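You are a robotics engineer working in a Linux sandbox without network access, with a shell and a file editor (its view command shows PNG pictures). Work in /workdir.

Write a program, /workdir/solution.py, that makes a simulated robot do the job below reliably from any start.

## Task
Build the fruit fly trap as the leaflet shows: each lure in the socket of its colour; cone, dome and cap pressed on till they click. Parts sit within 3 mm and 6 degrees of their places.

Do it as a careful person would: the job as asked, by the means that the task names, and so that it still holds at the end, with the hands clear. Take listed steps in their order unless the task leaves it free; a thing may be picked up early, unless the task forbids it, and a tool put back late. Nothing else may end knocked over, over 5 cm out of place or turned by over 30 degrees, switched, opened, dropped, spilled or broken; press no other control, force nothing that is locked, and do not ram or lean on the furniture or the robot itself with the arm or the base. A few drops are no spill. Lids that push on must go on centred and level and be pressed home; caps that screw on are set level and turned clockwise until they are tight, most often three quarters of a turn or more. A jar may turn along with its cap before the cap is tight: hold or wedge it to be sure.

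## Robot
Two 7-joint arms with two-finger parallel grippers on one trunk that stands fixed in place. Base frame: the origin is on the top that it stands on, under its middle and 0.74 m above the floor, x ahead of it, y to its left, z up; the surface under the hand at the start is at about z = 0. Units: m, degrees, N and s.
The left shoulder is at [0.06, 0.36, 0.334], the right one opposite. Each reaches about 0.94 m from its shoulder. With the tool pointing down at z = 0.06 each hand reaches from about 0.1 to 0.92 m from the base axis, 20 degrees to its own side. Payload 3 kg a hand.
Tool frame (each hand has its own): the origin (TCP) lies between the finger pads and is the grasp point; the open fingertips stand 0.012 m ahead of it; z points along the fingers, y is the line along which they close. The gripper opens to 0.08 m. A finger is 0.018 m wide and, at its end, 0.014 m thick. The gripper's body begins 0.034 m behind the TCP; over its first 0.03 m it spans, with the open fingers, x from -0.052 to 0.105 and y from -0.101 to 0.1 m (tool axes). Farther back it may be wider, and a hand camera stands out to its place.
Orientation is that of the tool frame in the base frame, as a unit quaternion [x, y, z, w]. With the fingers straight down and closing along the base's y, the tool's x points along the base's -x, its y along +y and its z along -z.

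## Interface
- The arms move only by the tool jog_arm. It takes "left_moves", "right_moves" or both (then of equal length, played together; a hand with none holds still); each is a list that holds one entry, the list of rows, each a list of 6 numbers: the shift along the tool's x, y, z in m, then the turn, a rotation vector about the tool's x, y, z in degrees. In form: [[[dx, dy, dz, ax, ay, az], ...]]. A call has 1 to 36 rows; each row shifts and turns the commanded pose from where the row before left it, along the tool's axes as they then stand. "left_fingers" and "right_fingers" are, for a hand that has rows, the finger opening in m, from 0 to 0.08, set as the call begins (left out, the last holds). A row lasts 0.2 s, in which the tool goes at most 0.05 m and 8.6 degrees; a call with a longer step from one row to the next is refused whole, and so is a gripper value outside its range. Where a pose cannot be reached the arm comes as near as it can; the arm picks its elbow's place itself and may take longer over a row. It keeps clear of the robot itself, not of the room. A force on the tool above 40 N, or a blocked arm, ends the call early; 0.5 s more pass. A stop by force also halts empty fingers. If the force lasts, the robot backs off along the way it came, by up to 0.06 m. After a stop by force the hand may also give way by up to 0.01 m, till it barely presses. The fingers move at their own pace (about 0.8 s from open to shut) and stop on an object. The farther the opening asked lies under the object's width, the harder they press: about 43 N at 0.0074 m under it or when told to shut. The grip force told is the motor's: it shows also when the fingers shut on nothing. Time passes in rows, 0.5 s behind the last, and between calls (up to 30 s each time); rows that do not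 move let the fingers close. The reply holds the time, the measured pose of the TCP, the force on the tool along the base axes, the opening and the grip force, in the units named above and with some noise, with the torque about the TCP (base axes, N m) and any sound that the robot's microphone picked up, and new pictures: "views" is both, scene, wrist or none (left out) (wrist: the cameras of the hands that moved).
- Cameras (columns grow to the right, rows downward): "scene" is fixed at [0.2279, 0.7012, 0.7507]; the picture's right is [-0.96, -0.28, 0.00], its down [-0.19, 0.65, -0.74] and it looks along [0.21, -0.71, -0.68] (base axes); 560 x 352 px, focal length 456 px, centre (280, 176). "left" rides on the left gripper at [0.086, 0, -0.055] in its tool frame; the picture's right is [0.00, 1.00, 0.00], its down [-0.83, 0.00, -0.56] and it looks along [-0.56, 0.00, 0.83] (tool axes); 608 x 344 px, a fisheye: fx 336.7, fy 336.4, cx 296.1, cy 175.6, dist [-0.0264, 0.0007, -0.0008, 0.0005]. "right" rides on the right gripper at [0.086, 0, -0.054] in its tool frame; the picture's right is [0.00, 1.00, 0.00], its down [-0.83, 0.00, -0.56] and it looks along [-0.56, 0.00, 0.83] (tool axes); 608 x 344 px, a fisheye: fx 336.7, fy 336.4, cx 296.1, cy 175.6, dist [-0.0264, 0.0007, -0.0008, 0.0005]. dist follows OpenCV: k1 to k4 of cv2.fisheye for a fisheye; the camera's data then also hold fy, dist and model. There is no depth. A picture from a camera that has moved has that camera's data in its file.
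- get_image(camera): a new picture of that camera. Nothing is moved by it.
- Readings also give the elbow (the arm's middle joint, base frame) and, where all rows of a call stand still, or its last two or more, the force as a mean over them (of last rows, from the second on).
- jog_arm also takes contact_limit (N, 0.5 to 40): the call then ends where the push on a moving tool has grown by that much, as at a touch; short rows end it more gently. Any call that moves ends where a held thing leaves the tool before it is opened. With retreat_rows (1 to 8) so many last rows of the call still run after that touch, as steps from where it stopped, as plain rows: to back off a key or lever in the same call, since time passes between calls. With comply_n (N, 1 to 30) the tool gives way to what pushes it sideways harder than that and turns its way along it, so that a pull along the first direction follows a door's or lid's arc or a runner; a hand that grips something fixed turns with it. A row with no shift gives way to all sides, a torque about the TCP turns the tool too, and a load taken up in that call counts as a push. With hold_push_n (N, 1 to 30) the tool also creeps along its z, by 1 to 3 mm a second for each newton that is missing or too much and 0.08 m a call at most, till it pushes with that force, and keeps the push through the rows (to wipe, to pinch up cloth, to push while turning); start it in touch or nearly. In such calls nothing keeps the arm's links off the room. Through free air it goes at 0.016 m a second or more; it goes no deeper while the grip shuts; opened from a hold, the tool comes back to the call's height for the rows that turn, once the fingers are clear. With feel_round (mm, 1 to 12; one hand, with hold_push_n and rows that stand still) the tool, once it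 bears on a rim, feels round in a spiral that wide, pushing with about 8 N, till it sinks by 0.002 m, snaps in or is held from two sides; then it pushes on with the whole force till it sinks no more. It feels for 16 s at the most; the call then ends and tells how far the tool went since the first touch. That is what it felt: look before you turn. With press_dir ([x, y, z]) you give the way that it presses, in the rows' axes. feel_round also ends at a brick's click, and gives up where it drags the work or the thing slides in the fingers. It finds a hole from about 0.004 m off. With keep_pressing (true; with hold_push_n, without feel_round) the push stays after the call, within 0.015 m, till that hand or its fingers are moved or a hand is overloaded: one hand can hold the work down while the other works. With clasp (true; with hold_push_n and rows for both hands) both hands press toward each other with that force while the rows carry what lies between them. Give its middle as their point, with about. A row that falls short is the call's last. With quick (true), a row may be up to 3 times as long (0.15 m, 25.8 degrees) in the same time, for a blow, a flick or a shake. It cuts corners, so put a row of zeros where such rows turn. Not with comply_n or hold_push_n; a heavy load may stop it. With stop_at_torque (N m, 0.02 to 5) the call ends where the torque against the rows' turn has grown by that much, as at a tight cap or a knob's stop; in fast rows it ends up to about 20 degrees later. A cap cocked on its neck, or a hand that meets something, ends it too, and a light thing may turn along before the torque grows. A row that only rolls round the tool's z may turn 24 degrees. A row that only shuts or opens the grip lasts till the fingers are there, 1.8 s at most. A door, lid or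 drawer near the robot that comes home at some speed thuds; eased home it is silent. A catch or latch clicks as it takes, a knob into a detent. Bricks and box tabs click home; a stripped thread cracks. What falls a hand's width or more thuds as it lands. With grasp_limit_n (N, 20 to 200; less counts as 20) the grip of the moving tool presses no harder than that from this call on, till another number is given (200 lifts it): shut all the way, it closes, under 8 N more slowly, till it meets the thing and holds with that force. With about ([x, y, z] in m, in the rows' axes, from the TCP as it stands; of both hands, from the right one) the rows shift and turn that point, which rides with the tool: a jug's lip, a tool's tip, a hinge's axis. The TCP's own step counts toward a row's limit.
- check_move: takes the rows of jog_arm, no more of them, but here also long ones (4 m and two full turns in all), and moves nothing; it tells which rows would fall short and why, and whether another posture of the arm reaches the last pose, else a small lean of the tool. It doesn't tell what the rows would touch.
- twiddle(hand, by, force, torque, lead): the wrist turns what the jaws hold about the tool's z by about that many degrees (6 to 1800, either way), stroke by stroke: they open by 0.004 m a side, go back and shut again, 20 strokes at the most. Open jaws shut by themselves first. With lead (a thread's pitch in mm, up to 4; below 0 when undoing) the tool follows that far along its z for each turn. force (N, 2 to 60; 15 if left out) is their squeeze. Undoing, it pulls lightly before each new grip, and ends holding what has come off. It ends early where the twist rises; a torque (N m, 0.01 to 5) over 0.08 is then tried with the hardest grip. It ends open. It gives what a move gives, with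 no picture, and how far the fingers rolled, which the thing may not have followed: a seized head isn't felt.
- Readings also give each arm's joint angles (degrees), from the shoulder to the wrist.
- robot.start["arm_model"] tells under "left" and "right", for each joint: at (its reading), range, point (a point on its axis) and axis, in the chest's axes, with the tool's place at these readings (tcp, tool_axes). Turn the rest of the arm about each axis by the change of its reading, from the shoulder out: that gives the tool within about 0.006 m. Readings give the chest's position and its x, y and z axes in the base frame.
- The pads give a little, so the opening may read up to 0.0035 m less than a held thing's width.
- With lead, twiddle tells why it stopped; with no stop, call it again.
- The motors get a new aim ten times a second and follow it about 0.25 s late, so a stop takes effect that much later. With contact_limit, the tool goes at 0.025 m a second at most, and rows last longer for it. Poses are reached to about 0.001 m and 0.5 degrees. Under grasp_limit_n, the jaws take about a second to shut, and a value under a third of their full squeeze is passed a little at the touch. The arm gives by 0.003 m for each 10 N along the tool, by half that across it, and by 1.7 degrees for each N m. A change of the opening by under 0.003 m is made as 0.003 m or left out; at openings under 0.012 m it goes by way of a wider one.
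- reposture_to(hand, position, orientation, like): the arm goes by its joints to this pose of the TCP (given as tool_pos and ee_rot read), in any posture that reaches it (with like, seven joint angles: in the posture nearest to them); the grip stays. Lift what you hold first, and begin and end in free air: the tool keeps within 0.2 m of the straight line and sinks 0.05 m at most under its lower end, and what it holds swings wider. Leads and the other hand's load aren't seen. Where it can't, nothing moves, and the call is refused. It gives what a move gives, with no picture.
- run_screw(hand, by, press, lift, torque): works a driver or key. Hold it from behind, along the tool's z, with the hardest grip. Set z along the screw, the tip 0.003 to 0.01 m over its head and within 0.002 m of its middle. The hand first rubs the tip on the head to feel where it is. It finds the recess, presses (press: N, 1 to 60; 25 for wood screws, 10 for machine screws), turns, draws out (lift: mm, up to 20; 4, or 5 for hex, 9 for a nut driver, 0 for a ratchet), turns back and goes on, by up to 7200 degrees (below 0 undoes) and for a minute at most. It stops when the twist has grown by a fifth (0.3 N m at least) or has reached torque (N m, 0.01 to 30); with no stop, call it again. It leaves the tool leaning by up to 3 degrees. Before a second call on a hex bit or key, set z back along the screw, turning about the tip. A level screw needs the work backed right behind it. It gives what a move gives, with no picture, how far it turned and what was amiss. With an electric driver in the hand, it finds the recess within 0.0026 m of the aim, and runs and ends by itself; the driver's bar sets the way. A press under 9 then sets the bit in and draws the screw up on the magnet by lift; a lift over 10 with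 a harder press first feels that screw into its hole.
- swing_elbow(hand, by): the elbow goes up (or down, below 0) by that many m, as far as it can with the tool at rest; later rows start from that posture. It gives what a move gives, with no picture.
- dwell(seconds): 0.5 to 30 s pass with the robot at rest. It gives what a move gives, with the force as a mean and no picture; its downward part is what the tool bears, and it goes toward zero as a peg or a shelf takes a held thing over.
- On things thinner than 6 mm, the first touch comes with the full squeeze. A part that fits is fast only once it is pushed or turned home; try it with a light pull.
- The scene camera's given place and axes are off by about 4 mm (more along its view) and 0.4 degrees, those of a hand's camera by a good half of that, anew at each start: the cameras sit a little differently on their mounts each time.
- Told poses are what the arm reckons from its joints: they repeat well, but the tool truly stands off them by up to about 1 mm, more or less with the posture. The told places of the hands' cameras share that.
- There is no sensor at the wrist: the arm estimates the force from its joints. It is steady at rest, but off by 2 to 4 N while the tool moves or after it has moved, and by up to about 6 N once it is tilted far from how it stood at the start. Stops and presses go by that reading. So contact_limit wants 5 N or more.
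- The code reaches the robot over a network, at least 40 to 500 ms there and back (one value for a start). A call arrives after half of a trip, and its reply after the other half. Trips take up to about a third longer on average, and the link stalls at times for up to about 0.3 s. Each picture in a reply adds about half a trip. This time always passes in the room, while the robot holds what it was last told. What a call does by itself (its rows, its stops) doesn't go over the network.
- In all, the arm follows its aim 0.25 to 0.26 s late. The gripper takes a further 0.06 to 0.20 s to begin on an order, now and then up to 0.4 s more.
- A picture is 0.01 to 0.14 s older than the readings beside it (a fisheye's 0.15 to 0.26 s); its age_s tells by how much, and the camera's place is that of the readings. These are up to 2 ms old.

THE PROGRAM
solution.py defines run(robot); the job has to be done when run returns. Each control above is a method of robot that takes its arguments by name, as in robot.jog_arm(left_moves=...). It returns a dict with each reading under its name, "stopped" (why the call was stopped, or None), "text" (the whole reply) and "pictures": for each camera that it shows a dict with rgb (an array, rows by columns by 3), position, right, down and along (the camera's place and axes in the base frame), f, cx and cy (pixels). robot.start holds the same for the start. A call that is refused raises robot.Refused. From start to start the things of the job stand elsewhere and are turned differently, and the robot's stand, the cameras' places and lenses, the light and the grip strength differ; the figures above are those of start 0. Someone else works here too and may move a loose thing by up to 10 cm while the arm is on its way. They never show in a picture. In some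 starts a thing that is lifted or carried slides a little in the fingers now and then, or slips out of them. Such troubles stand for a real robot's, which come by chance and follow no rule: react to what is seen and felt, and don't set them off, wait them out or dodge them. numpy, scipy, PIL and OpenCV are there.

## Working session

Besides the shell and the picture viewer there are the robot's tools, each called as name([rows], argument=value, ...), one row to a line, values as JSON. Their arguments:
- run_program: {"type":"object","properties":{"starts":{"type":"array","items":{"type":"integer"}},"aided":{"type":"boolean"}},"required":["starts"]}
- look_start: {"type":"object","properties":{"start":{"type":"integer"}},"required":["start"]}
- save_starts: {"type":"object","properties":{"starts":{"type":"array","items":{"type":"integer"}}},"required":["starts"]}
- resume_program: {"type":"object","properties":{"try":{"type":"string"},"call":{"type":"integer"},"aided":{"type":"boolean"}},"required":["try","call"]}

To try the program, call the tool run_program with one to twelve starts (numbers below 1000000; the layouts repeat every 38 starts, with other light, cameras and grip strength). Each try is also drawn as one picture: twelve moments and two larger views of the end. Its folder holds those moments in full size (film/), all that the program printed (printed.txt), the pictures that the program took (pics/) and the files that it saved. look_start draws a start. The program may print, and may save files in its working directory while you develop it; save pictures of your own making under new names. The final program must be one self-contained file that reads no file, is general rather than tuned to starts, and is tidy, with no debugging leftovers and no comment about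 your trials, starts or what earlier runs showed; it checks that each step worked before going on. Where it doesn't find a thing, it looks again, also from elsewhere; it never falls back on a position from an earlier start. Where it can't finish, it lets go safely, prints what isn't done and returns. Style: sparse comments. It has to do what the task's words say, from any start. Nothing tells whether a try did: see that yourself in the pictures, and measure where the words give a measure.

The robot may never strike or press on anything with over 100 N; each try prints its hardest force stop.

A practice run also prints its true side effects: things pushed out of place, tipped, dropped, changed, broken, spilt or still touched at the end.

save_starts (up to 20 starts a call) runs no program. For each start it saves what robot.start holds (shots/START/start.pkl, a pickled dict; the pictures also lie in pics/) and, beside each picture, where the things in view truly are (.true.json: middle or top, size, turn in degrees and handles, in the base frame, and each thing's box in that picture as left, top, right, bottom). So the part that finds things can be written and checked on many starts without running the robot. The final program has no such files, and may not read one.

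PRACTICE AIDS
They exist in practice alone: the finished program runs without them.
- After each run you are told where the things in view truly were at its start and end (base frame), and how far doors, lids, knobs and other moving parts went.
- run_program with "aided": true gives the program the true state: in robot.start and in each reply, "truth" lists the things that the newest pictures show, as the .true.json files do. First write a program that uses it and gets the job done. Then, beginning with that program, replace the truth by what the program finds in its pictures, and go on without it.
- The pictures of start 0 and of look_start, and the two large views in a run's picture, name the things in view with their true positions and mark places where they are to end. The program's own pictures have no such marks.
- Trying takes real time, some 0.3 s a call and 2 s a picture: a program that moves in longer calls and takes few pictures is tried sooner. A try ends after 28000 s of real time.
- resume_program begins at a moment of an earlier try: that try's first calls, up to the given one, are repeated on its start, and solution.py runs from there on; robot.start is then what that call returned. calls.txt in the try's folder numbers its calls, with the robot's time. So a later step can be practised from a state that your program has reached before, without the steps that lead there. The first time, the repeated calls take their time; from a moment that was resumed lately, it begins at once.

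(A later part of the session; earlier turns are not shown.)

View /tmp/m1.png

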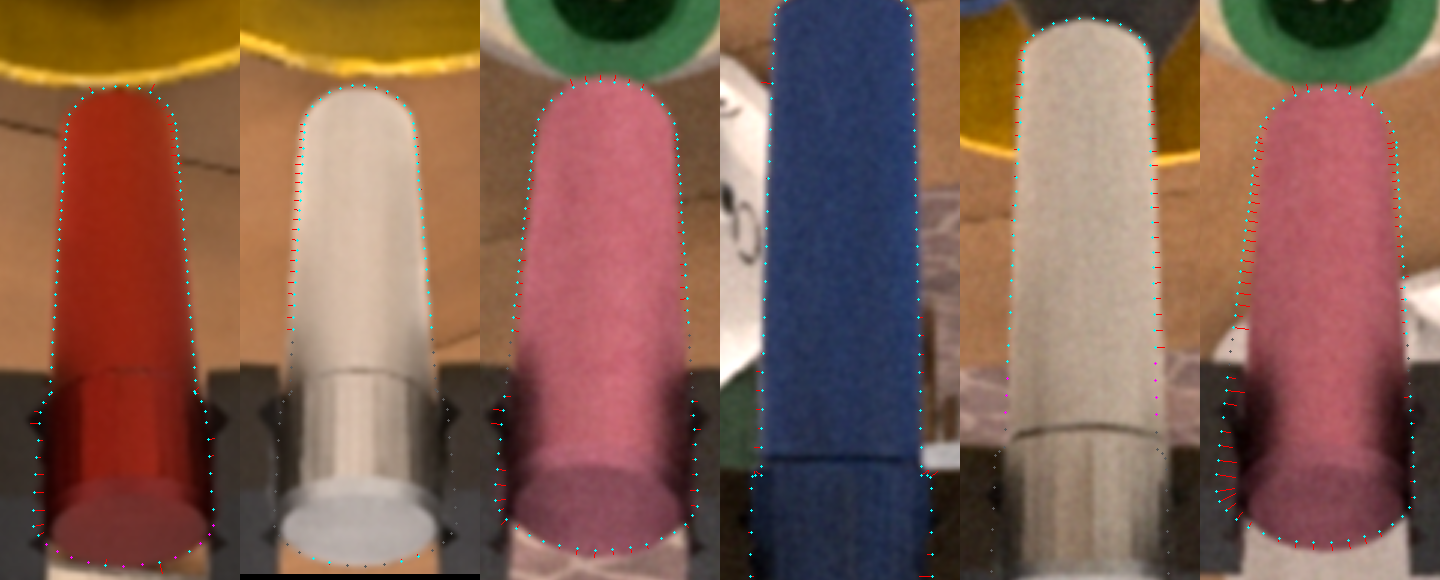

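View /tmp/m2.png

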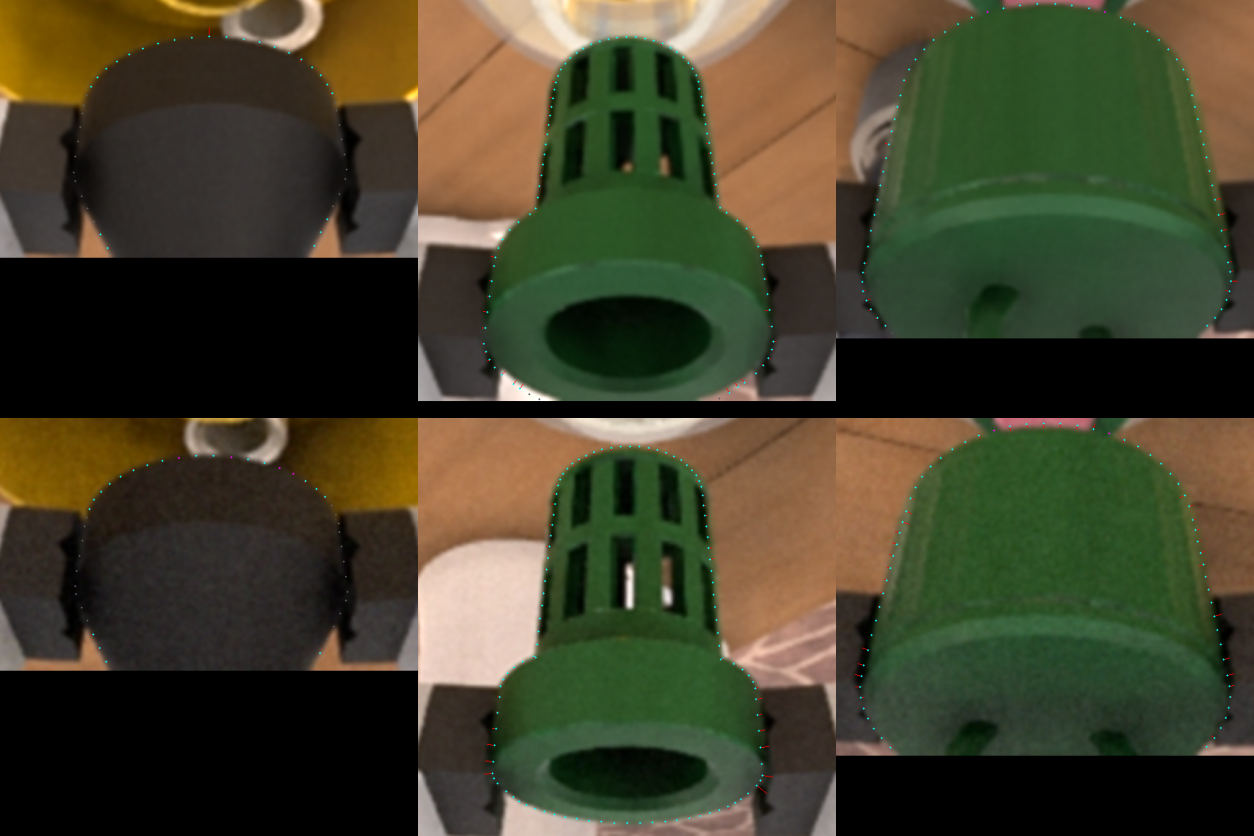

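```bash
cd /workdir && wc -l src/*.py dev/*.py && cat src/a_head.py src/b_arm.py src/c_world.py
```

```text
    45 src/a_head.py
   120 src/b_arm.py
   186 src/c_world.py
    96 src/d_plan.py
   145 src/d_tgrasp.py
   142 src/e_view.py
   266 src/f_fit.py
    71 src/g_arms.py
    83 src/h_bench.py
   282 src/i_job.py
    33 dev/base.py
    29 dev/cam.py
    27 dev/col.py
     4 dev/col2.py
    27 dev/cover.py
     7 dev/data.py
    34 dev/exp1.py
    73 dev/exp2.py
    81 dev/exp3.py
    81 dev/exp4.py
    32 dev/exp5.py
    20 dev/exp6.py
    84 dev/hook.py
    57 dev/kin.py
     3 dev/lib.py
    59 dev/load.py
    10 dev/mont.py
    23 dev/plot.py
     9 dev/pm.py
    76 dev/shape.py
     4 dev/sv.py
    12 dev/t.py
     8 dev/t2.py
    11 dev/t3.py
    16 dev/t4.py
    12 dev/t5.py
     6 dev/t6.py
    13 dev/tab2.py
    28 dev/tplan.py
     7 dev/truth.py
    12 dev/tsurvey.py
  2334 total
"""Builds the fruit fly trap: cone, three lures, dome, wick cage, wick, cap."""
from dataclasses import dataclass, field, replace

import cv2
import numpy as np
from scipy.ndimage import gaussian_filter, gaussian_filter1d
from scipy.sparse.csgraph import dijkstra
from scipy.spatial.transform import Rotation

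HANDS = ("left", "right")
UP = np.array([0.0, 0.0, 1.0])
TOOL_DOWN = np.diag([-1.0, 1.0, -1.0])


def norm(v):
    return np.sqrt((np.asarray(v) ** 2).sum(-1))


def unit(v):
    return v / np.maximum(norm(v), 1e-12)[..., None]


def dot(a, b):
    return (a * b).sum(-1)


def turn(axis, degrees):
    return Rotation.from_rotvec(np.multiply.outer(np.radians(degrees), axis)).as_matrix()


def hand_down(yaw=0.0, pitch=0.0):
    return turn(UP, yaw) @ TOOL_DOWN @ turn([0, 1, 0], pitch)


def frame_about(axis):
    """A rotation whose z is the axis and whose y is level."""
    side = np.cross(UP, axis)
    side = unit(side) if norm(side) > 1e-6 else np.array([0.0, 1.0, 0.0])
    return np.column_stack([np.cross(side, axis), side, axis])


def angle_between(a, b):
    return np.degrees(np.arccos(np.clip(dot(a, b), -1, 1)))


# ---------------------------------------------------------------- arms

# The chain is the right arm's; the left arm is its mirror image.
UPPER_ARM, FOREARM, ELBOW_SET, WRIST_SET, TOOL_LENGTH = 0.316, 0.384, 0.0825, 0.088, 0.207
SHOULDER = np.array([0.06, -0.36, 0.334])
CHAIN = [(0, 0, 0), (0, 0, -1), (0, UPPER_ARM, 1), (ELBOW_SET, 0, 1),
         (-ELBOW_SET, FOREARM, -1), (0, 0, 1), (WRIST_SET, TOOL_LENGTH, 1)]
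MIRROR = {"left": np.array([1.0, -1.0, 1.0]), "right": np.ones(3)}
READING_SIGN = np.array([1, 1, 1, -1, 1, -1, 1])
READING_ZERO = np.array([0, 0, 0, 0, 0, 180, 180])
Q_LOW = np.radians([-164, -99, -164, -174, -164, 1, -29])
Q_HIGH = np.radians([164, 99, 164, -6, 164, 213, 299])
PARKED = np.radians([-25, -30, 0, -105, 0, 80, 155])

# Spheres (x, y, z, radius) that fill each link, in the link's frame.
LINK_SPHERES = [
    [(0, -.075, 0, .058), (0, -.03, 0, .058), (0, -.025, -.065, .056), (0, 0, -.12, .058), (0, 0, -.17, .058)],
    [(0, 0, .03, .058), (0, 0, .075, .058), (0, -.065, .025, .056), (0, -.12, 0, .058), (0, -.17, 0, .058)],
    [(0, 0, -.1, .058), (.025, .015, -.06, .055), (.08, .06, 0, .053), (.08, .02, 0, .053)],
    [(0, 0, .02, .053), (0, 0, .06, .053), (-.055, .05, .02, .055), (-.0825, .1, 0, .058)],
    [(0, 0, -.23, .058), (0, .025, -.19, .052), (0, .06, -.145, .038), (0, .08, -.105, .034),
     (0, .087, -.06, .04), (0, .08, 0, .05), (0, .04, 0, .05)],
    [(0, 0, -.005, .05), (.045, 0, 0, .05), (.088, .035, 0, .05), (.088, -.015, 0, .046)],
    [(0, 0, -.135, .048), (-.02, -.066, -.128, .025), (.02, -.066, -.128, .025), (0, 0, -.1, .038)],
]
LINK_OF = np.concatenate([[i] * len(spheres) for i, spheres in enumerate(LINK_SPHERES)])
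LINK_BALLS = np.concatenate(LINK_SPHERES)
HAND_BODY = np.array(
    [(x, y, -.043, .009) for x in (-.012, .012) for y in np.linspace(-.093, .093, 17)]
    + [(0, y, z, .023) for z in (-.062, -.092) for y in np.linspace(-.082, .082, 7)]
    + [(-.041, y, z, .015) for y in (-.01, .01) for z in (-.056, -.07)]
    + [(.092, y, -.065, .02) for y in (-.009, .009)] + [(.065, 0, -.078, .012), (.043, 0, -.087, .012)])


def finger_spheres(opening):
    half = ([(x, y, z, .005) for x in (-.004, .004) for y in (.005, .01) for z in (.007, -.001)]
            + [(0, .014, -.012, .009), (0, .018, -.024, .01)])
    return np.array([(x, side * (y + opening / 2), z, r) for side in (-1, 1) for x, y, z, r in half])


def carried(spheres, p, R):
    """Centres (n, m, 3) of spheres that ride on the frames p, R."""
    return p[:, None] + spheres[:, :3] @ R.transpose(0, 2, 1)


def link_frames(hand, q):
    q = np.atleast_2d(q)
    x, y, z = (np.tile(e, (len(q), 1)) for e in np.eye(3))
    p, places, axes = SHOULDER, [], []
    for i, (a, d, twist) in enumerate(CHAIN):
        if twist:
            y, z = twist * z, -twist * y
        p = p + a * x + d * z
        c, s = np.cos(q[:, i:i + 1]), np.sin(q[:, i:i + 1])
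        x, y = c * x + s * y, c * y - s * x
        places.append(p)
        axes.append(np.stack([x, y, z], -1))
    return np.stack(places, 1) * MIRROR[hand], np.stack(axes, 1) * MIRROR[hand][:, None]


def tool_pose(hand, q):
    places, axes = link_frames(hand, q)
    return places[:, -1], axes[:, -1] * MIRROR[hand]


def link_centres(hand, q):
    places, axes = link_frames(hand, q)
    return places[:, LINK_OF] + (axes[:, LINK_OF] @ LINK_BALLS[:, :3, None])[..., 0]


def robot_spheres(hand, q, opening):
    """Centres and radii of one whole arm."""
    tool = np.vstack([HAND_BODY, finger_spheres(opening)])
    centres = np.vstack([link_centres(hand, q)[0], carried(tool, *tool_pose(hand, q))[0]])
    return centres, np.r_[LINK_BALLS[:, 3], tool[:, 3]]


def inverse_kinematics(hand, p, R, q7):
    """Postures (n, 4 k, 7) for n poses and k angles of the last joint; NaN where there is none."""
    m = MIRROR[hand]
    p, R = (p * m)[:, None], (R * m * m[:, None])[:, None]
    q7 = np.broadcast_to(q7, (len(p), np.shape(q7)[-1]))
    x6 = R[..., 0] * np.cos(q7)[..., None] - R[..., 1] * np.sin(q7)[..., None]
    y6 = -R[..., 2]
    span = p + TOOL_LENGTH * y6 - WRIST_SET * x6 - SHOULDER
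    upper, fore = np.hypot(UPPER_ARM, ELBOW_SET), np.hypot(FOREARM, ELBOW_SET)
    found = []
    with np.errstate(invalid="ignore"):
        q4 = (np.arccos((upper ** 2 + fore ** 2 - dot(span, span)) / (2 * upper * fore))
              + np.arctan2(UPPER_ARM, ELBOW_SET) + np.arctan2(FOREARM, ELBOW_SET) - 2 * np.pi)
        c4, s4 = np.cos(q4)[..., None], np.sin(q4)[..., None]
        along = FOREARM - ELBOW_SET * s4 + UPPER_ARM * c4
        across = ELBOW_SET * (c4 - 1) + UPPER_ARM * s4
        a, b = dot(span, x6), dot(span, y6)
        for wrist in (1, -1):
            q6 = (np.arctan2(a, b) + wrist * np.arccos(along[..., 0] / np.hypot(a, b)) + 1) % (2 * np.pi) - 1
            c6, s6 = np.cos(q6)[..., None], np.sin(q6)[..., None]
            z5, x5 = x6 * s6 + y6 * c6, x6 * c6 - y6 * s6
            x4 = unit((span - along * z5) * np.sign(across))
            q5 = np.arctan2(-dot(x5, np.cross(x4, z5)), dot(x5, x4))
            x3, z3 = x4 * c4 - z5 * s4, x4 * s4 + z5 * c4
            for shoulder in (1, -1):
                q1 = np.arctan2(shoulder * z3[..., 1], shoulder * z3[..., 0])
                q2 = shoulder * np.arccos(z3[..., 2])
                z2 = np.stack([-np.sin(q1), np.cos(q1), 0 * q1], -1)
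                q3 = np.arctan2(dot(x3, z2), dot(x3, np.cross(z2, z3)))
                found.append(np.stack([q1, q2, q3, q4, q5, q6, q7], -1))
    return np.concatenate(found, 1)


def posture_cost(q):
    """Low for an upright arm that is far from its joint limits; infinite outside them."""
    room = np.degrees(np.minimum(q - Q_LOW, Q_HIGH - q))
    tight = np.maximum(0, 1 - room / [25, 20, 25, 12, 25, 20, 25]) ** 2
    stretched = np.maximum(0, np.degrees(q[..., 3]) + 45) / 15
    twisted = 0.25 * q[..., 2] ** 2 + 0.3 * q[..., 4] ** 2 + 0.1 * q[..., 0] ** 2
    cost = 4 * tight.sum(-1) + stretched ** 2 + twisted + np.maximum(0, np.abs(q[..., 1]) - 1.2) * 2
    return np.where((room > 2.5).all(-1), cost, np.inf)


# ---------------------------------------------------------------- parts and obstacles

BOWL, CONE, DOME, CAGE, WICK, CAP = "bowl", "cone", "dome", "cage", "wick", "cap"
TRAP = "trap"  # the bowl with the dome on
RIM = "rim"  # what shows of the bowl through the held dome
RED, WHITE, BLUE = "red lure", "white lure", "blue lure"
LURES = (RED, WHITE, BLUE)
SOCKET_ANGLE = {RED: 90, WHITE: 210, BLUE: 330}
SOCKET_CIRCLE = 0.040

COLOUR = {BOWL: "yellow", CONE: "black", DOME: "pale", CAGE: "green", WICK: "pink", CAP: "green",
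          RED: "red", WHITE: "pale", BLUE: "blue", TRAP: "other"}

# Each part's outline (radius, height), from the rim of its underside to the rim of its top.
OUTLINE = {name: np.array(outline) / 1000 for name, outline in {
    BOWL: [(61.8, 0), (68, 39.2), (67.7, 40.2), (62, 40.5), (62, 48)],
    CONE: [(18.6, 0), (18.7, 10.5), (8.7, 30)],
    DOME: [(66, 0), (65.8, 10), (64, 48), (54, 67), (38, 78.5), (23.5, 85), (23.5, 100), (19.5, 100.3), (19.5, 108)],
    CAGE: [(13, 0), (14.2, 39.5), (18.8, 39.8), (18.8, 52.5), (17, 54)],
    WICK: [(10.1, 0), (10.1, 59.5)],
    CAP: [(24, 0), (24.2, 34.5), (22, 36.5)],
    **{lure: [(7.7, 0), (7.7, 50.5), (8.6, 50.7), (8.6, 63.5)] for lure in LURES},
}.items()}
OUTLINE[RIM] = OUTLINE[BOWL]
OUTLINE[TRAP] = np.vstack([OUTLINE[BOWL][:3], OUTLINE[DOME] + [0, .0404]])

# The leans of its axis, in degrees, at which a part can rest on the table.
LEANS = {BOWL: [0], TRAP: [0], CONE: [0, 90, 120, 180], DOME: [0, 91, 180], CAGE: [0, 84, 180], WICK: [0, 90],
         CAP: [0, 90, 140], **{lure: [0, 89] for lure in LURES}}

# Each part as stacked rings (inner radius, outer radius, bottom, top).
BULK = {
    BOWL: [(.058, .068, 0, .048), (0, .052, 0, .025), (0, .015, 0, .045)],
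    CONE: [(0, .019, 0, .014), (0, .017, 0, .022), (0, .013, 0, .030)],
    DOME: [(0, .067, 0, .058), (0, .061, 0, .068), (0, .055, 0, .075), (0, .045, 0, .081),
           (0, .033, 0, .086), (0, .0245, 0, .108)],
    CAGE: [(0, .019, .040, .054), (0, .015, 0, .054)],
    WICK: [(0, .010, 0, .060)],
    CAP: [(0, .0245, 0, .037), (0, .013, 0, .057)],
    **{lure: [(0, .0085, 0, .064)] for lure in LURES},
}
BULK[TRAP] = [(0, .068, 0, .041)] + [(0, radius, .04, top + .04) for _, radius, _, top in BULK[DOME]]


# How high each part's foot is in the finished trap, where it can first touch, and where it clears the rest.
SEAT, MOUTH, OVER = ({name: heights[i] for name, heights in {
    CONE: (.034, .045, .08), DOME: (.04, .048, .095), CAGE: (.106, .148, .178), WICK: (.11, .16, .19),
    CAP: (.14, .17, .2), **{lure: (.004, .025, .088) for lure in LURES}}.items()} for i in range(3))


@dataclass
class Pose:
    """Where a round part is: the middle of its underside, its axis and, for the bowl, its turn."""
    foot: np.ndarray
    axis: np.ndarray = field(default_factory=UP.copy)
    yaw: float = 0.0

    def at(self, height):
        return self.foot + height * self.axis

    def into_base(self, p, R):
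        return replace(self, foot=p + R @ self.foot, axis=R @ self.axis)

    def into_tool(self, p, R):
        return replace(self, foot=R.T @ (self.foot - p), axis=R.T @ self.axis)


def resting(name, spot, lean=0.0, heading=0.0):
    """The part at rest on the table with its middle over the spot."""
    axis = turn(UP, heading) @ turn([0, 1, 0], lean) @ UP
    radius, height = np.vstack([OUTLINE[name], [(.003, BULK[name][-1][3])] * (name == CAP) or OUTLINE[name]]).T
    foot = np.array([*spot[:2], 0]) - axis * OUTLINE[name][-1, 1] / 2
    foot[2] = (radius * np.hypot(*axis[:2]) - height * axis[2]).max()
    return Pose(foot, axis)


def middle(name, pose):
    return pose.at(OUTLINE[name][-1, 1] / 2)


def socket(bowl, lure):
    return bowl.foot + turn(UP, bowl.yaw + SOCKET_ANGLE[lure]) @ [SOCKET_CIRCLE, 0, 0]


def raised(pose, height):
    return replace(pose, foot=pose.foot + height * UP)


def seat_of(name, bowl):
    return Pose((socket(bowl, name) if name in LURES else bowl.foot) + SEAT[name] * UP)


def load_spheres(name, pose):
    """Spheres that wrap a held part."""
    if name == DOME:
        ring = np.linspace(0, 2 * np.pi, 16, endpoint=False)
        balls = [(.052 * np.cos(a), .052 * np.sin(a), z, .017) for a in ring for z in (.014, .045)]
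        balls.append((0, 0, .045, .045))
    else:
        radius, height = np.max(BULK[name], 0)[[1, 3]]
        balls = [(0, 0, z, radius * 1.1) for z in np.linspace(.7 * radius, height - radius, 6)]
    balls = np.array(balls)
    return np.column_stack([pose.foot + balls[:, :3] @ frame_about(pose.axis).T, balls[:, 3]])


def box(centre, half, R=np.eye(3)):
    return np.array(centre, float), np.array(half, float), R


# The robot's own feet and the camera post between them.
POST = Pose(np.array([-.01, 0, .1]), unit(np.array([-.155, 0, .71])))
FIXED_RINGS = [(Pose(np.zeros(3)), [(0, .052, 0, .09)]), (POST, [(0, .022, 0, .95)])] + [
    (Pose(SHOULDER * MIRROR[hand] * [1, 1, 0]), [(0, .1, 0, .17)]) for hand in HANDS]
FIXED_BOXES = [box([-.018, 0, .098], [.095, .032, .02]), box([-.12, 0, .9], [.07, .1, .07])] + [
    box(np.array(centre) * MIRROR[hand], half) for hand in HANDS
    for centre, half in (([-.005, -.36, .012], [.095, .095, .014]), ([-.01, -.36, .04], [.075, .07, .045]))]
ROOM_FRONT, ROOM_SIDE, ROOM_LOW = 0.86, 0.88, 0.42


def ring_distance(X, pose, rings):
    d = X - pose.foot
    z = d @ pose.axis
    r = np.sqrt(np.maximum(dot(d, d) - z * z, 0))
    return np.min([np.hypot(np.maximum(np.maximum(r - outer, inner - r), 0),
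                            np.maximum(np.maximum(z - top, bottom - z), 0)) for inner, outer, bottom, top in rings], 0)


class Obstacles:
    """Distances to all that one arm has to keep clear of."""

    def __init__(self, parts, boxes, other_arm, shunned=()):
        self.rings = [(pose, BULK[name], 0.0) for name, pose in parts.items()] + [(*r, .008) for r in FIXED_RINGS]
        self.boxes = [(*b, 0.0) for b in boxes] + [(*b, .008) for b in FIXED_BOXES]
        self.other_arm = other_arm
        self.shunned = shunned  # tool poses that have not worked

    def distance(self, X, radii):
        """Least gap of each row of spheres (n, m, 3), the table left out."""
        gap = np.minimum(ROOM_FRONT - X[..., 0], np.maximum(ROOM_SIDE - np.abs(X[..., 1]), X[..., 2] - ROOM_LOW))
        low, high = X.min((0, 1)) - .13, X.max((0, 1)) + .13
        for pose, rings, pad in self.rings:
            _, outer, _, top = np.max(rings, 0)
            ends = np.array([pose.foot, pose.at(top)])
            if (ends.min(0) - outer < high).all() and (ends.max(0) + outer > low).all():
                gap = np.minimum(gap, ring_distance(X, pose, rings) - pad)
        for centre, half, R, pad in self.boxes:
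            reach = np.abs(R) @ half
            if (centre - reach < high).all() and (centre + reach > low).all():
                gap = np.minimum(gap, norm(np.maximum(np.abs((X - centre) @ R) - half, 0)) - pad)
        centres, sizes = self.other_arm
        near = ((centres + sizes[:, None] > low) & (centres - sizes[:, None] < high)).all(1)
        if near.any():
            gap = np.minimum(gap, (pair_distances(X, centres[near]) - sizes[near]).min(-1) - .015)
        return (gap - radii).min(-1)

    def hand_gap(self, p, R, opening, load=None):
        """Clearance of the hand, and of what it holds, at the poses p, R."""
        fingers = finger_spheres(opening)
        spheres = np.vstack([HAND_BODY, fingers] + ([] if load is None else [load]))
        X = carried(spheres, p, R)
        height = X[..., 2] - spheres[:, 3]
        height[:, :len(HAND_BODY)] -= .004
        height[:, len(HAND_BODY):] += .012  # fingertips and load work right down to the table
        return np.minimum(self.distance(X, spheres[:, 3]), height.min(1))

    def arm_gap(self, hand, q, load=None):
        """Clearance of the links from the room and of the arm from itself."""
        X, radii = link_centres(hand, q), LINK_BALLS[:, 3]
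        moving, root, far = LINK_OF >= 2, LINK_OF <= 1, LINK_OF >= 4
        gap = self.distance(X[:, moving], radii[moving]) - .008
        gap = np.minimum(gap, (X[:, moving, 2] - radii[moving]).min(1) - .04)
        tool = np.vstack([HAND_BODY[::2], finger_spheres(.06)[::5]] + ([] if load is None else [load]))
        T = carried(tool, *tool_pose(hand, q))
        pairs = [(X[:, far], radii[far], root, .004), (T, tool[:, 3], LINK_OF <= 2, .008),
                 (T, tool[:, 3], (LINK_OF == 3) | (LINK_OF == 4), 0.0)]
        for centres, sizes, others, pad in pairs:
            apart = pair_distances(centres, X[:, others]) - sizes[:, None] - radii[others]
            gap = np.minimum(gap, apart.min((1, 2)) - pad)
        return gap


def pair_distances(A, B):
    squares = dot(A, A)[..., None] + dot(B, B)[..., None, :] - 2 * A @ np.swapaxes(B, -1, -2)
    return np.sqrt(np.maximum(squares, 0))
```

```bash
cd /workdir && cat src/d_plan.py src/d_tgrasp.py
```

```text
# ---------------------------------------------------------------- planning

LAST_JOINT = np.linspace(Q_LOW[6], Q_HIGH[6], 66)


def gap_cost(gap, least, easy):
    return np.where(gap > least, 5 * np.maximum(0, (easy - gap) / (easy - least)) ** 2, np.inf)


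def best_postures(hand, obstacles, p, R, near=None, pull=0.1, load=None, tries=5):
    """The best free posture for each pose, and its cost."""
    n = len(p)
    close = near is not None and pull >= 1
    q7 = near[:, 6:] + np.radians(np.linspace(-30, 30, 25)) if close else LAST_JOINT
    Q = inverse_kinematics(hand, p, R, q7)
    cost = posture_cost(Q)
    if near is not None:
        cost = cost + pull * np.nan_to_num(((Q - near[:, None]) ** 2).sum(-1))
    order = np.argsort(cost, 1)[:, (np.arange(tries) ** 1.6).astype(int)]
    Q, cost = np.take_along_axis(Q, order[..., None], 1), np.take_along_axis(cost, order, 1)
    valid = np.isfinite(cost)
    if valid.any():
        cost[valid] += gap_cost(obstacles.arm_gap(hand, Q[valid], load), .003, .03)
    best = cost.argmin(1)
    return np.nan_to_num(Q[np.arange(n), best]), cost[np.arange(n), best]


def posture_along(hand, obstacles, p, R, shifts, near=None, load=None):
    """Postures at the poses p and, one from the other, at the poses shifted from them; the worst cost."""
    q, cost = best_postures(hand, obstacles, p, R, near, load=load)
    chain = [q]
    for shift in shifts:
        q, step = best_postures(hand, obstacles, p + shift, R, chain[-1], 2.0, load)
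        cost = np.maximum(cost, step)
        chain.append(q)
    return chain, cost


def find_route(hand, obstacles, start, goal, opening, load, rng, barred=()):
    """Joint waypoints from start to goal, by a lazily checked roadmap; None if there is no way."""
    def gaps(q):
        p, R = tool_pose(hand, q)
        return np.minimum(obstacles.hand_gap(p, R, opening, load), obstacles.arm_gap(hand, q, load) + .012)

    ends = np.array([start, goal])
    end_p, end_R = tool_pose(hand, ends)
    end_gap = gaps(ends) - .004

    def free(q):
        p, R = tool_pose(hand, q)
        away = norm(p[:, None] - end_p) + .15 * norm((R[:, None] - end_R).reshape(len(q), 2, 9))
        return gaps(q) > np.minimum(.03, (end_gap + .12 * away).min(1))

    def passable(a, b):
        if any(np.abs(a - u).max() + np.abs(b - v).max() < .15 for u, v in barred):
            return False
        share = np.linspace(0, 1, 3 + int(np.abs(b - a).sum() / .06))[:, None]
        q = a + (b - a) * share
        p = tool_pose(hand, q)[0]
        stray = norm(p - p[0] - (p[-1] - p[0]) * share).max()
        return stray < .14 and p[:, 2].min() > min(p[0, 2], p[-1, 2]) - .03 and free(q).all()

    if passable(start, goal):
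        return [goal]
    nodes = [start, goal]
    for rise in (.04, .08, .14, .22):
        q, cost = best_postures(hand, obstacles, end_p + rise * UP, end_R, ends, 1.0, load)
        nodes += list(q[np.isfinite(cost)])
    seeds = np.array(nodes + [PARKED])
    for spread in (.12, .3, .5):
        a, b = seeds[rng.integers(len(seeds), size=(2, 110))]
        q = a + (b - a) * rng.random((110, 1)) + rng.normal(0, spread, (110, 7))
        q = q[np.isfinite(posture_cost(q))]
        nodes += list(q[free(q)])
        N = np.array(nodes)
        p = tool_pose(hand, N)[0]
        length = (norm((N[:, None] - N) * [1, 1, .7, .8, .5, .5, .25]) + 3 * norm(p[:, None] - p) + .25
                  + .6 * (p[:, None, 2] + p[:, 2]))
        checked = set()
        for _ in range(250):
            total, before = dijkstra(length, indices=0, return_predecessors=True)
            if not np.isfinite(total[1]):
                break
            path = [1]
            while path[0]:
                path.insert(0, before[path[0]])
            for edge in zip(path, path[1:]):
                if edge not in checked and not passable(N[edge[0]], N[edge[1]]):
                    length[edge] = length[edge[::-1]] = np.inf
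                    break
                checked.add(edge)
            else:
                return list(N[path[1:]])
    return None


# ---------------------------------------------------------------- choosing grasps

# Where on its axis a part is held: from its top, from its side and from its foot.
HOLD = {CONE: (.0135, .006, .001), DOME: (.1, .0925, .09), CAGE: (.052, .047, .004), WICK: (.059, .048, .004),
        CAP: (.03, .02, .006), **{lure: (.06, .057, .004) for lure in LURES}}
# The leans at which a part may be let go on the table, with what each costs.
SET_DOWN = {name: [(0, 0), (LEANS[name][1], 40)] for name in HOLD}
for squat in (CONE, CAP):
    SET_DOWN[squat] += [(12, 4), (24, 8), (36, 16)]
SPINS = np.arange(0, 360, 15.0)
PITCHES = np.arange(-168, 181, 12.0)
HOVER, LIFT, STEEPEST = 0.07, 0.06, 74
PICK_MARGIN, RELEASE_MARGIN = 0.022, 0.012  # how much wider than the part the fingers open
EASY, RELAY = 7.0, 7.0


@dataclass
class Grip:
    held: Pose  # in the tool's frame
    width: float

    def pitch(self):
        return np.degrees(np.arctan2(self.held.axis[0], -self.held.axis[2]))

    def tool_at(self, pose, spin):
        R = frame_about(pose.axis) @ hand_down(spin, self.pitch())
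        return pose.foot - R @ self.held.foot, R

    def tool_near(self, pose, R):
        """The tool pose that puts the part at the pose with the least turn from R."""
        axis = R @ self.held.axis
        R = turn(unit(np.cross(axis, pose.axis)), angle_between(axis, pose.axis)) @ R
        return pose.foot - R @ self.held.foot, R


@dataclass
class Reach:
    """A way for a hand to take a part from a pose, or to leave it there."""
    cost: float = np.inf
    hand: str = None
    grip: Grip = None
    pose: Pose = None
    R: np.ndarray = None
    behind: np.ndarray = None  # the posture drawn back along the fingers
    above: np.ndarray = None  # the posture straight above


def tip_depth(tilt):
    return .012 * np.cos(np.radians(tilt)) + .009 * np.abs(np.sin(np.radians(tilt)))


def grips(name, pose, pitches):
    lean, found = angle_between(pose.axis, UP), []
    top, side, foot = HOLD[name]
    for pitch in pitches:
        tilt, steep = abs(lean - abs(pitch)), abs(pitch)
        if tilt > STEEPEST:
            continue
        height, band = side, side
        if steep < 50 and lean < 45:
            height = top + tip_depth(pitch) - .012
        elif steep > 130 and lean > 135:
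            height = band = foot
        axis = hand_down(0, pitch).T @ UP
        aside = max(0, tip_depth(tilt) + .0012 - pose.at(height)[2]) if 45 < lean < 135 else 0
        outward = unit(UP - axis * axis[2])
        held = Pose(aside * outward - height * axis, axis)
        body = ring_distance(HAND_BODY[:, :3], held, BULK[name]) - HAND_BODY[:, 3]
        if body.min() > .002:
            found.append(Grip(held, 2 * np.interp(band, *OUTLINE[name].T[::-1])))
    return found


def reaches(hand, obstacles, choices, poses, rise, margin, tilt_scale=45, near=None):
    """For each grip, the best way to have the part at one of the poses."""
    options = [(i, pose, p, R) for i, grip in enumerate(choices) for pose in poses
               for p, R in zip(*grip.tool_at(pose, SPINS if len(poses) == 1 else np.array([0, 180])))
               if angle_between(R[:, 2], -UP) < STEEPEST + 1]
    best = [Reach()] * len(choices)
    if not options:
        return best
    index, _, p, R = (np.array(column) for column in zip(*options))
    cost = (angle_between(R[..., 2], -UP) / tilt_scale) ** 2
    for bad_p, bad_R in obstacles.shunned:
        cost += 8 * (norm(p - bad_p) < .03) * (norm((R - bad_R).reshape(-1, 9)) < .6)
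    for width in {grip.width for grip in choices}:
        rows = np.flatnonzero([choices[i].width == width for i in index])
        if len(rows):
            back = -R[rows, :, 2]
            gaps = [obstacles.hand_gap(p[rows] + shift, R[rows], width + margin)
                    for shift in (0, .02 * back, .045 * back, HOVER * back, .03 * UP, rise * UP)]
            sunk = p[rows, 2] - np.abs(R[rows, 2]) @ [.009, (width + margin) / 2 + .01, .012]
            cost[rows] += gap_cost(np.min(gaps, 0), .002, .014) + np.where(sunk > (0 if len(poses) == 1 else -.005),
                                                                           0, np.inf)
    rows = np.flatnonzero(np.isfinite(cost))
    if len(rows):
        near = None if near is None else np.tile(near, (len(rows), 1))
        chain, strain = posture_along(hand, obstacles, p[rows], R[rows], [-HOVER * R[rows, :, 2], rise * UP], near)
        for row, total, behind, above in zip(rows, cost[rows] + strain, *chain[1:]):
            i, pose = options[row][:2]
            if total < best[i].cost:
                best[i] = Reach(total, hand, choices[i], pose, R[row], behind, above)
    return best


def table_poses(name, spot, lean):
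    return [resting(name, spot, lean, heading) for heading in (SPINS if lean else [0])]


def free_spots(obstacles, name):
    points = grid((.26, .53, -.42, .43), .02, .02)
    room = obstacles.distance(points.reshape(-1, 1, 3), 0).reshape(points.shape[:2]) - OUTLINE[name][:, 0].max()
    merit = np.minimum(room, .09) - .1 * np.abs(points[..., 0] - .38) - .03 * np.abs(points[..., 1])
    return peaks(points, merit * (room > .03), .11, 0, 7)


def plan_move(name, pose, seat, rise, obstacles):
    """How to take the part, and where on the table to leave it first if it cannot go straight to its seat."""
    def takes(start, pitches):
        choices = grips(name, start, pitches)
        return [take for hand in HANDS for take in reaches(hand, obstacles[hand], choices, [start], LIFT, PICK_MARGIN)
                if np.isfinite(take.cost)]

    def cheapest(starts, poses, *limits):
        pairs = []
        for hand in HANDS:
            own = [take for take in starts if take.hand == hand]
            pairs += zip(own, reaches(hand, obstacles[hand], [take.grip for take in own], poses, *limits))
        return min(((a.cost + b.cost, a, b) for a, b in pairs), key=lambda move: move[0], default=(np.inf, None, None))

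    for pitches in ([0], PITCHES):
        starts = takes(pose, pitches)
        total, take, _ = cheapest(starts, [seat], rise, RELEASE_MARGIN, 14)
        if total < EASY / 2 + EASY / 2 * (len(pitches) > 1):
            return total, take, None
    best = total, take, None
    for spot in free_spots(obstacles[HANDS[0]], name) if starts else []:
        onward = RELAY + cheapest(takes(resting(name, spot), [0]), [seat], rise, RELEASE_MARGIN, 14)[0]
        onward += 3 * norm(spot - pose.foot)
        for lean, penalty in SET_DOWN[name]:
            if onward + penalty < best[0] and (lean == 0 or lean < angle_between(pose.axis, UP) - 30):
                total, take, leave = cheapest(starts, table_poses(name, spot, lean), LIFT, PICK_MARGIN)
                best = min(best, (total + onward + penalty, take, leave), key=lambda move: move[0])
    return best
```

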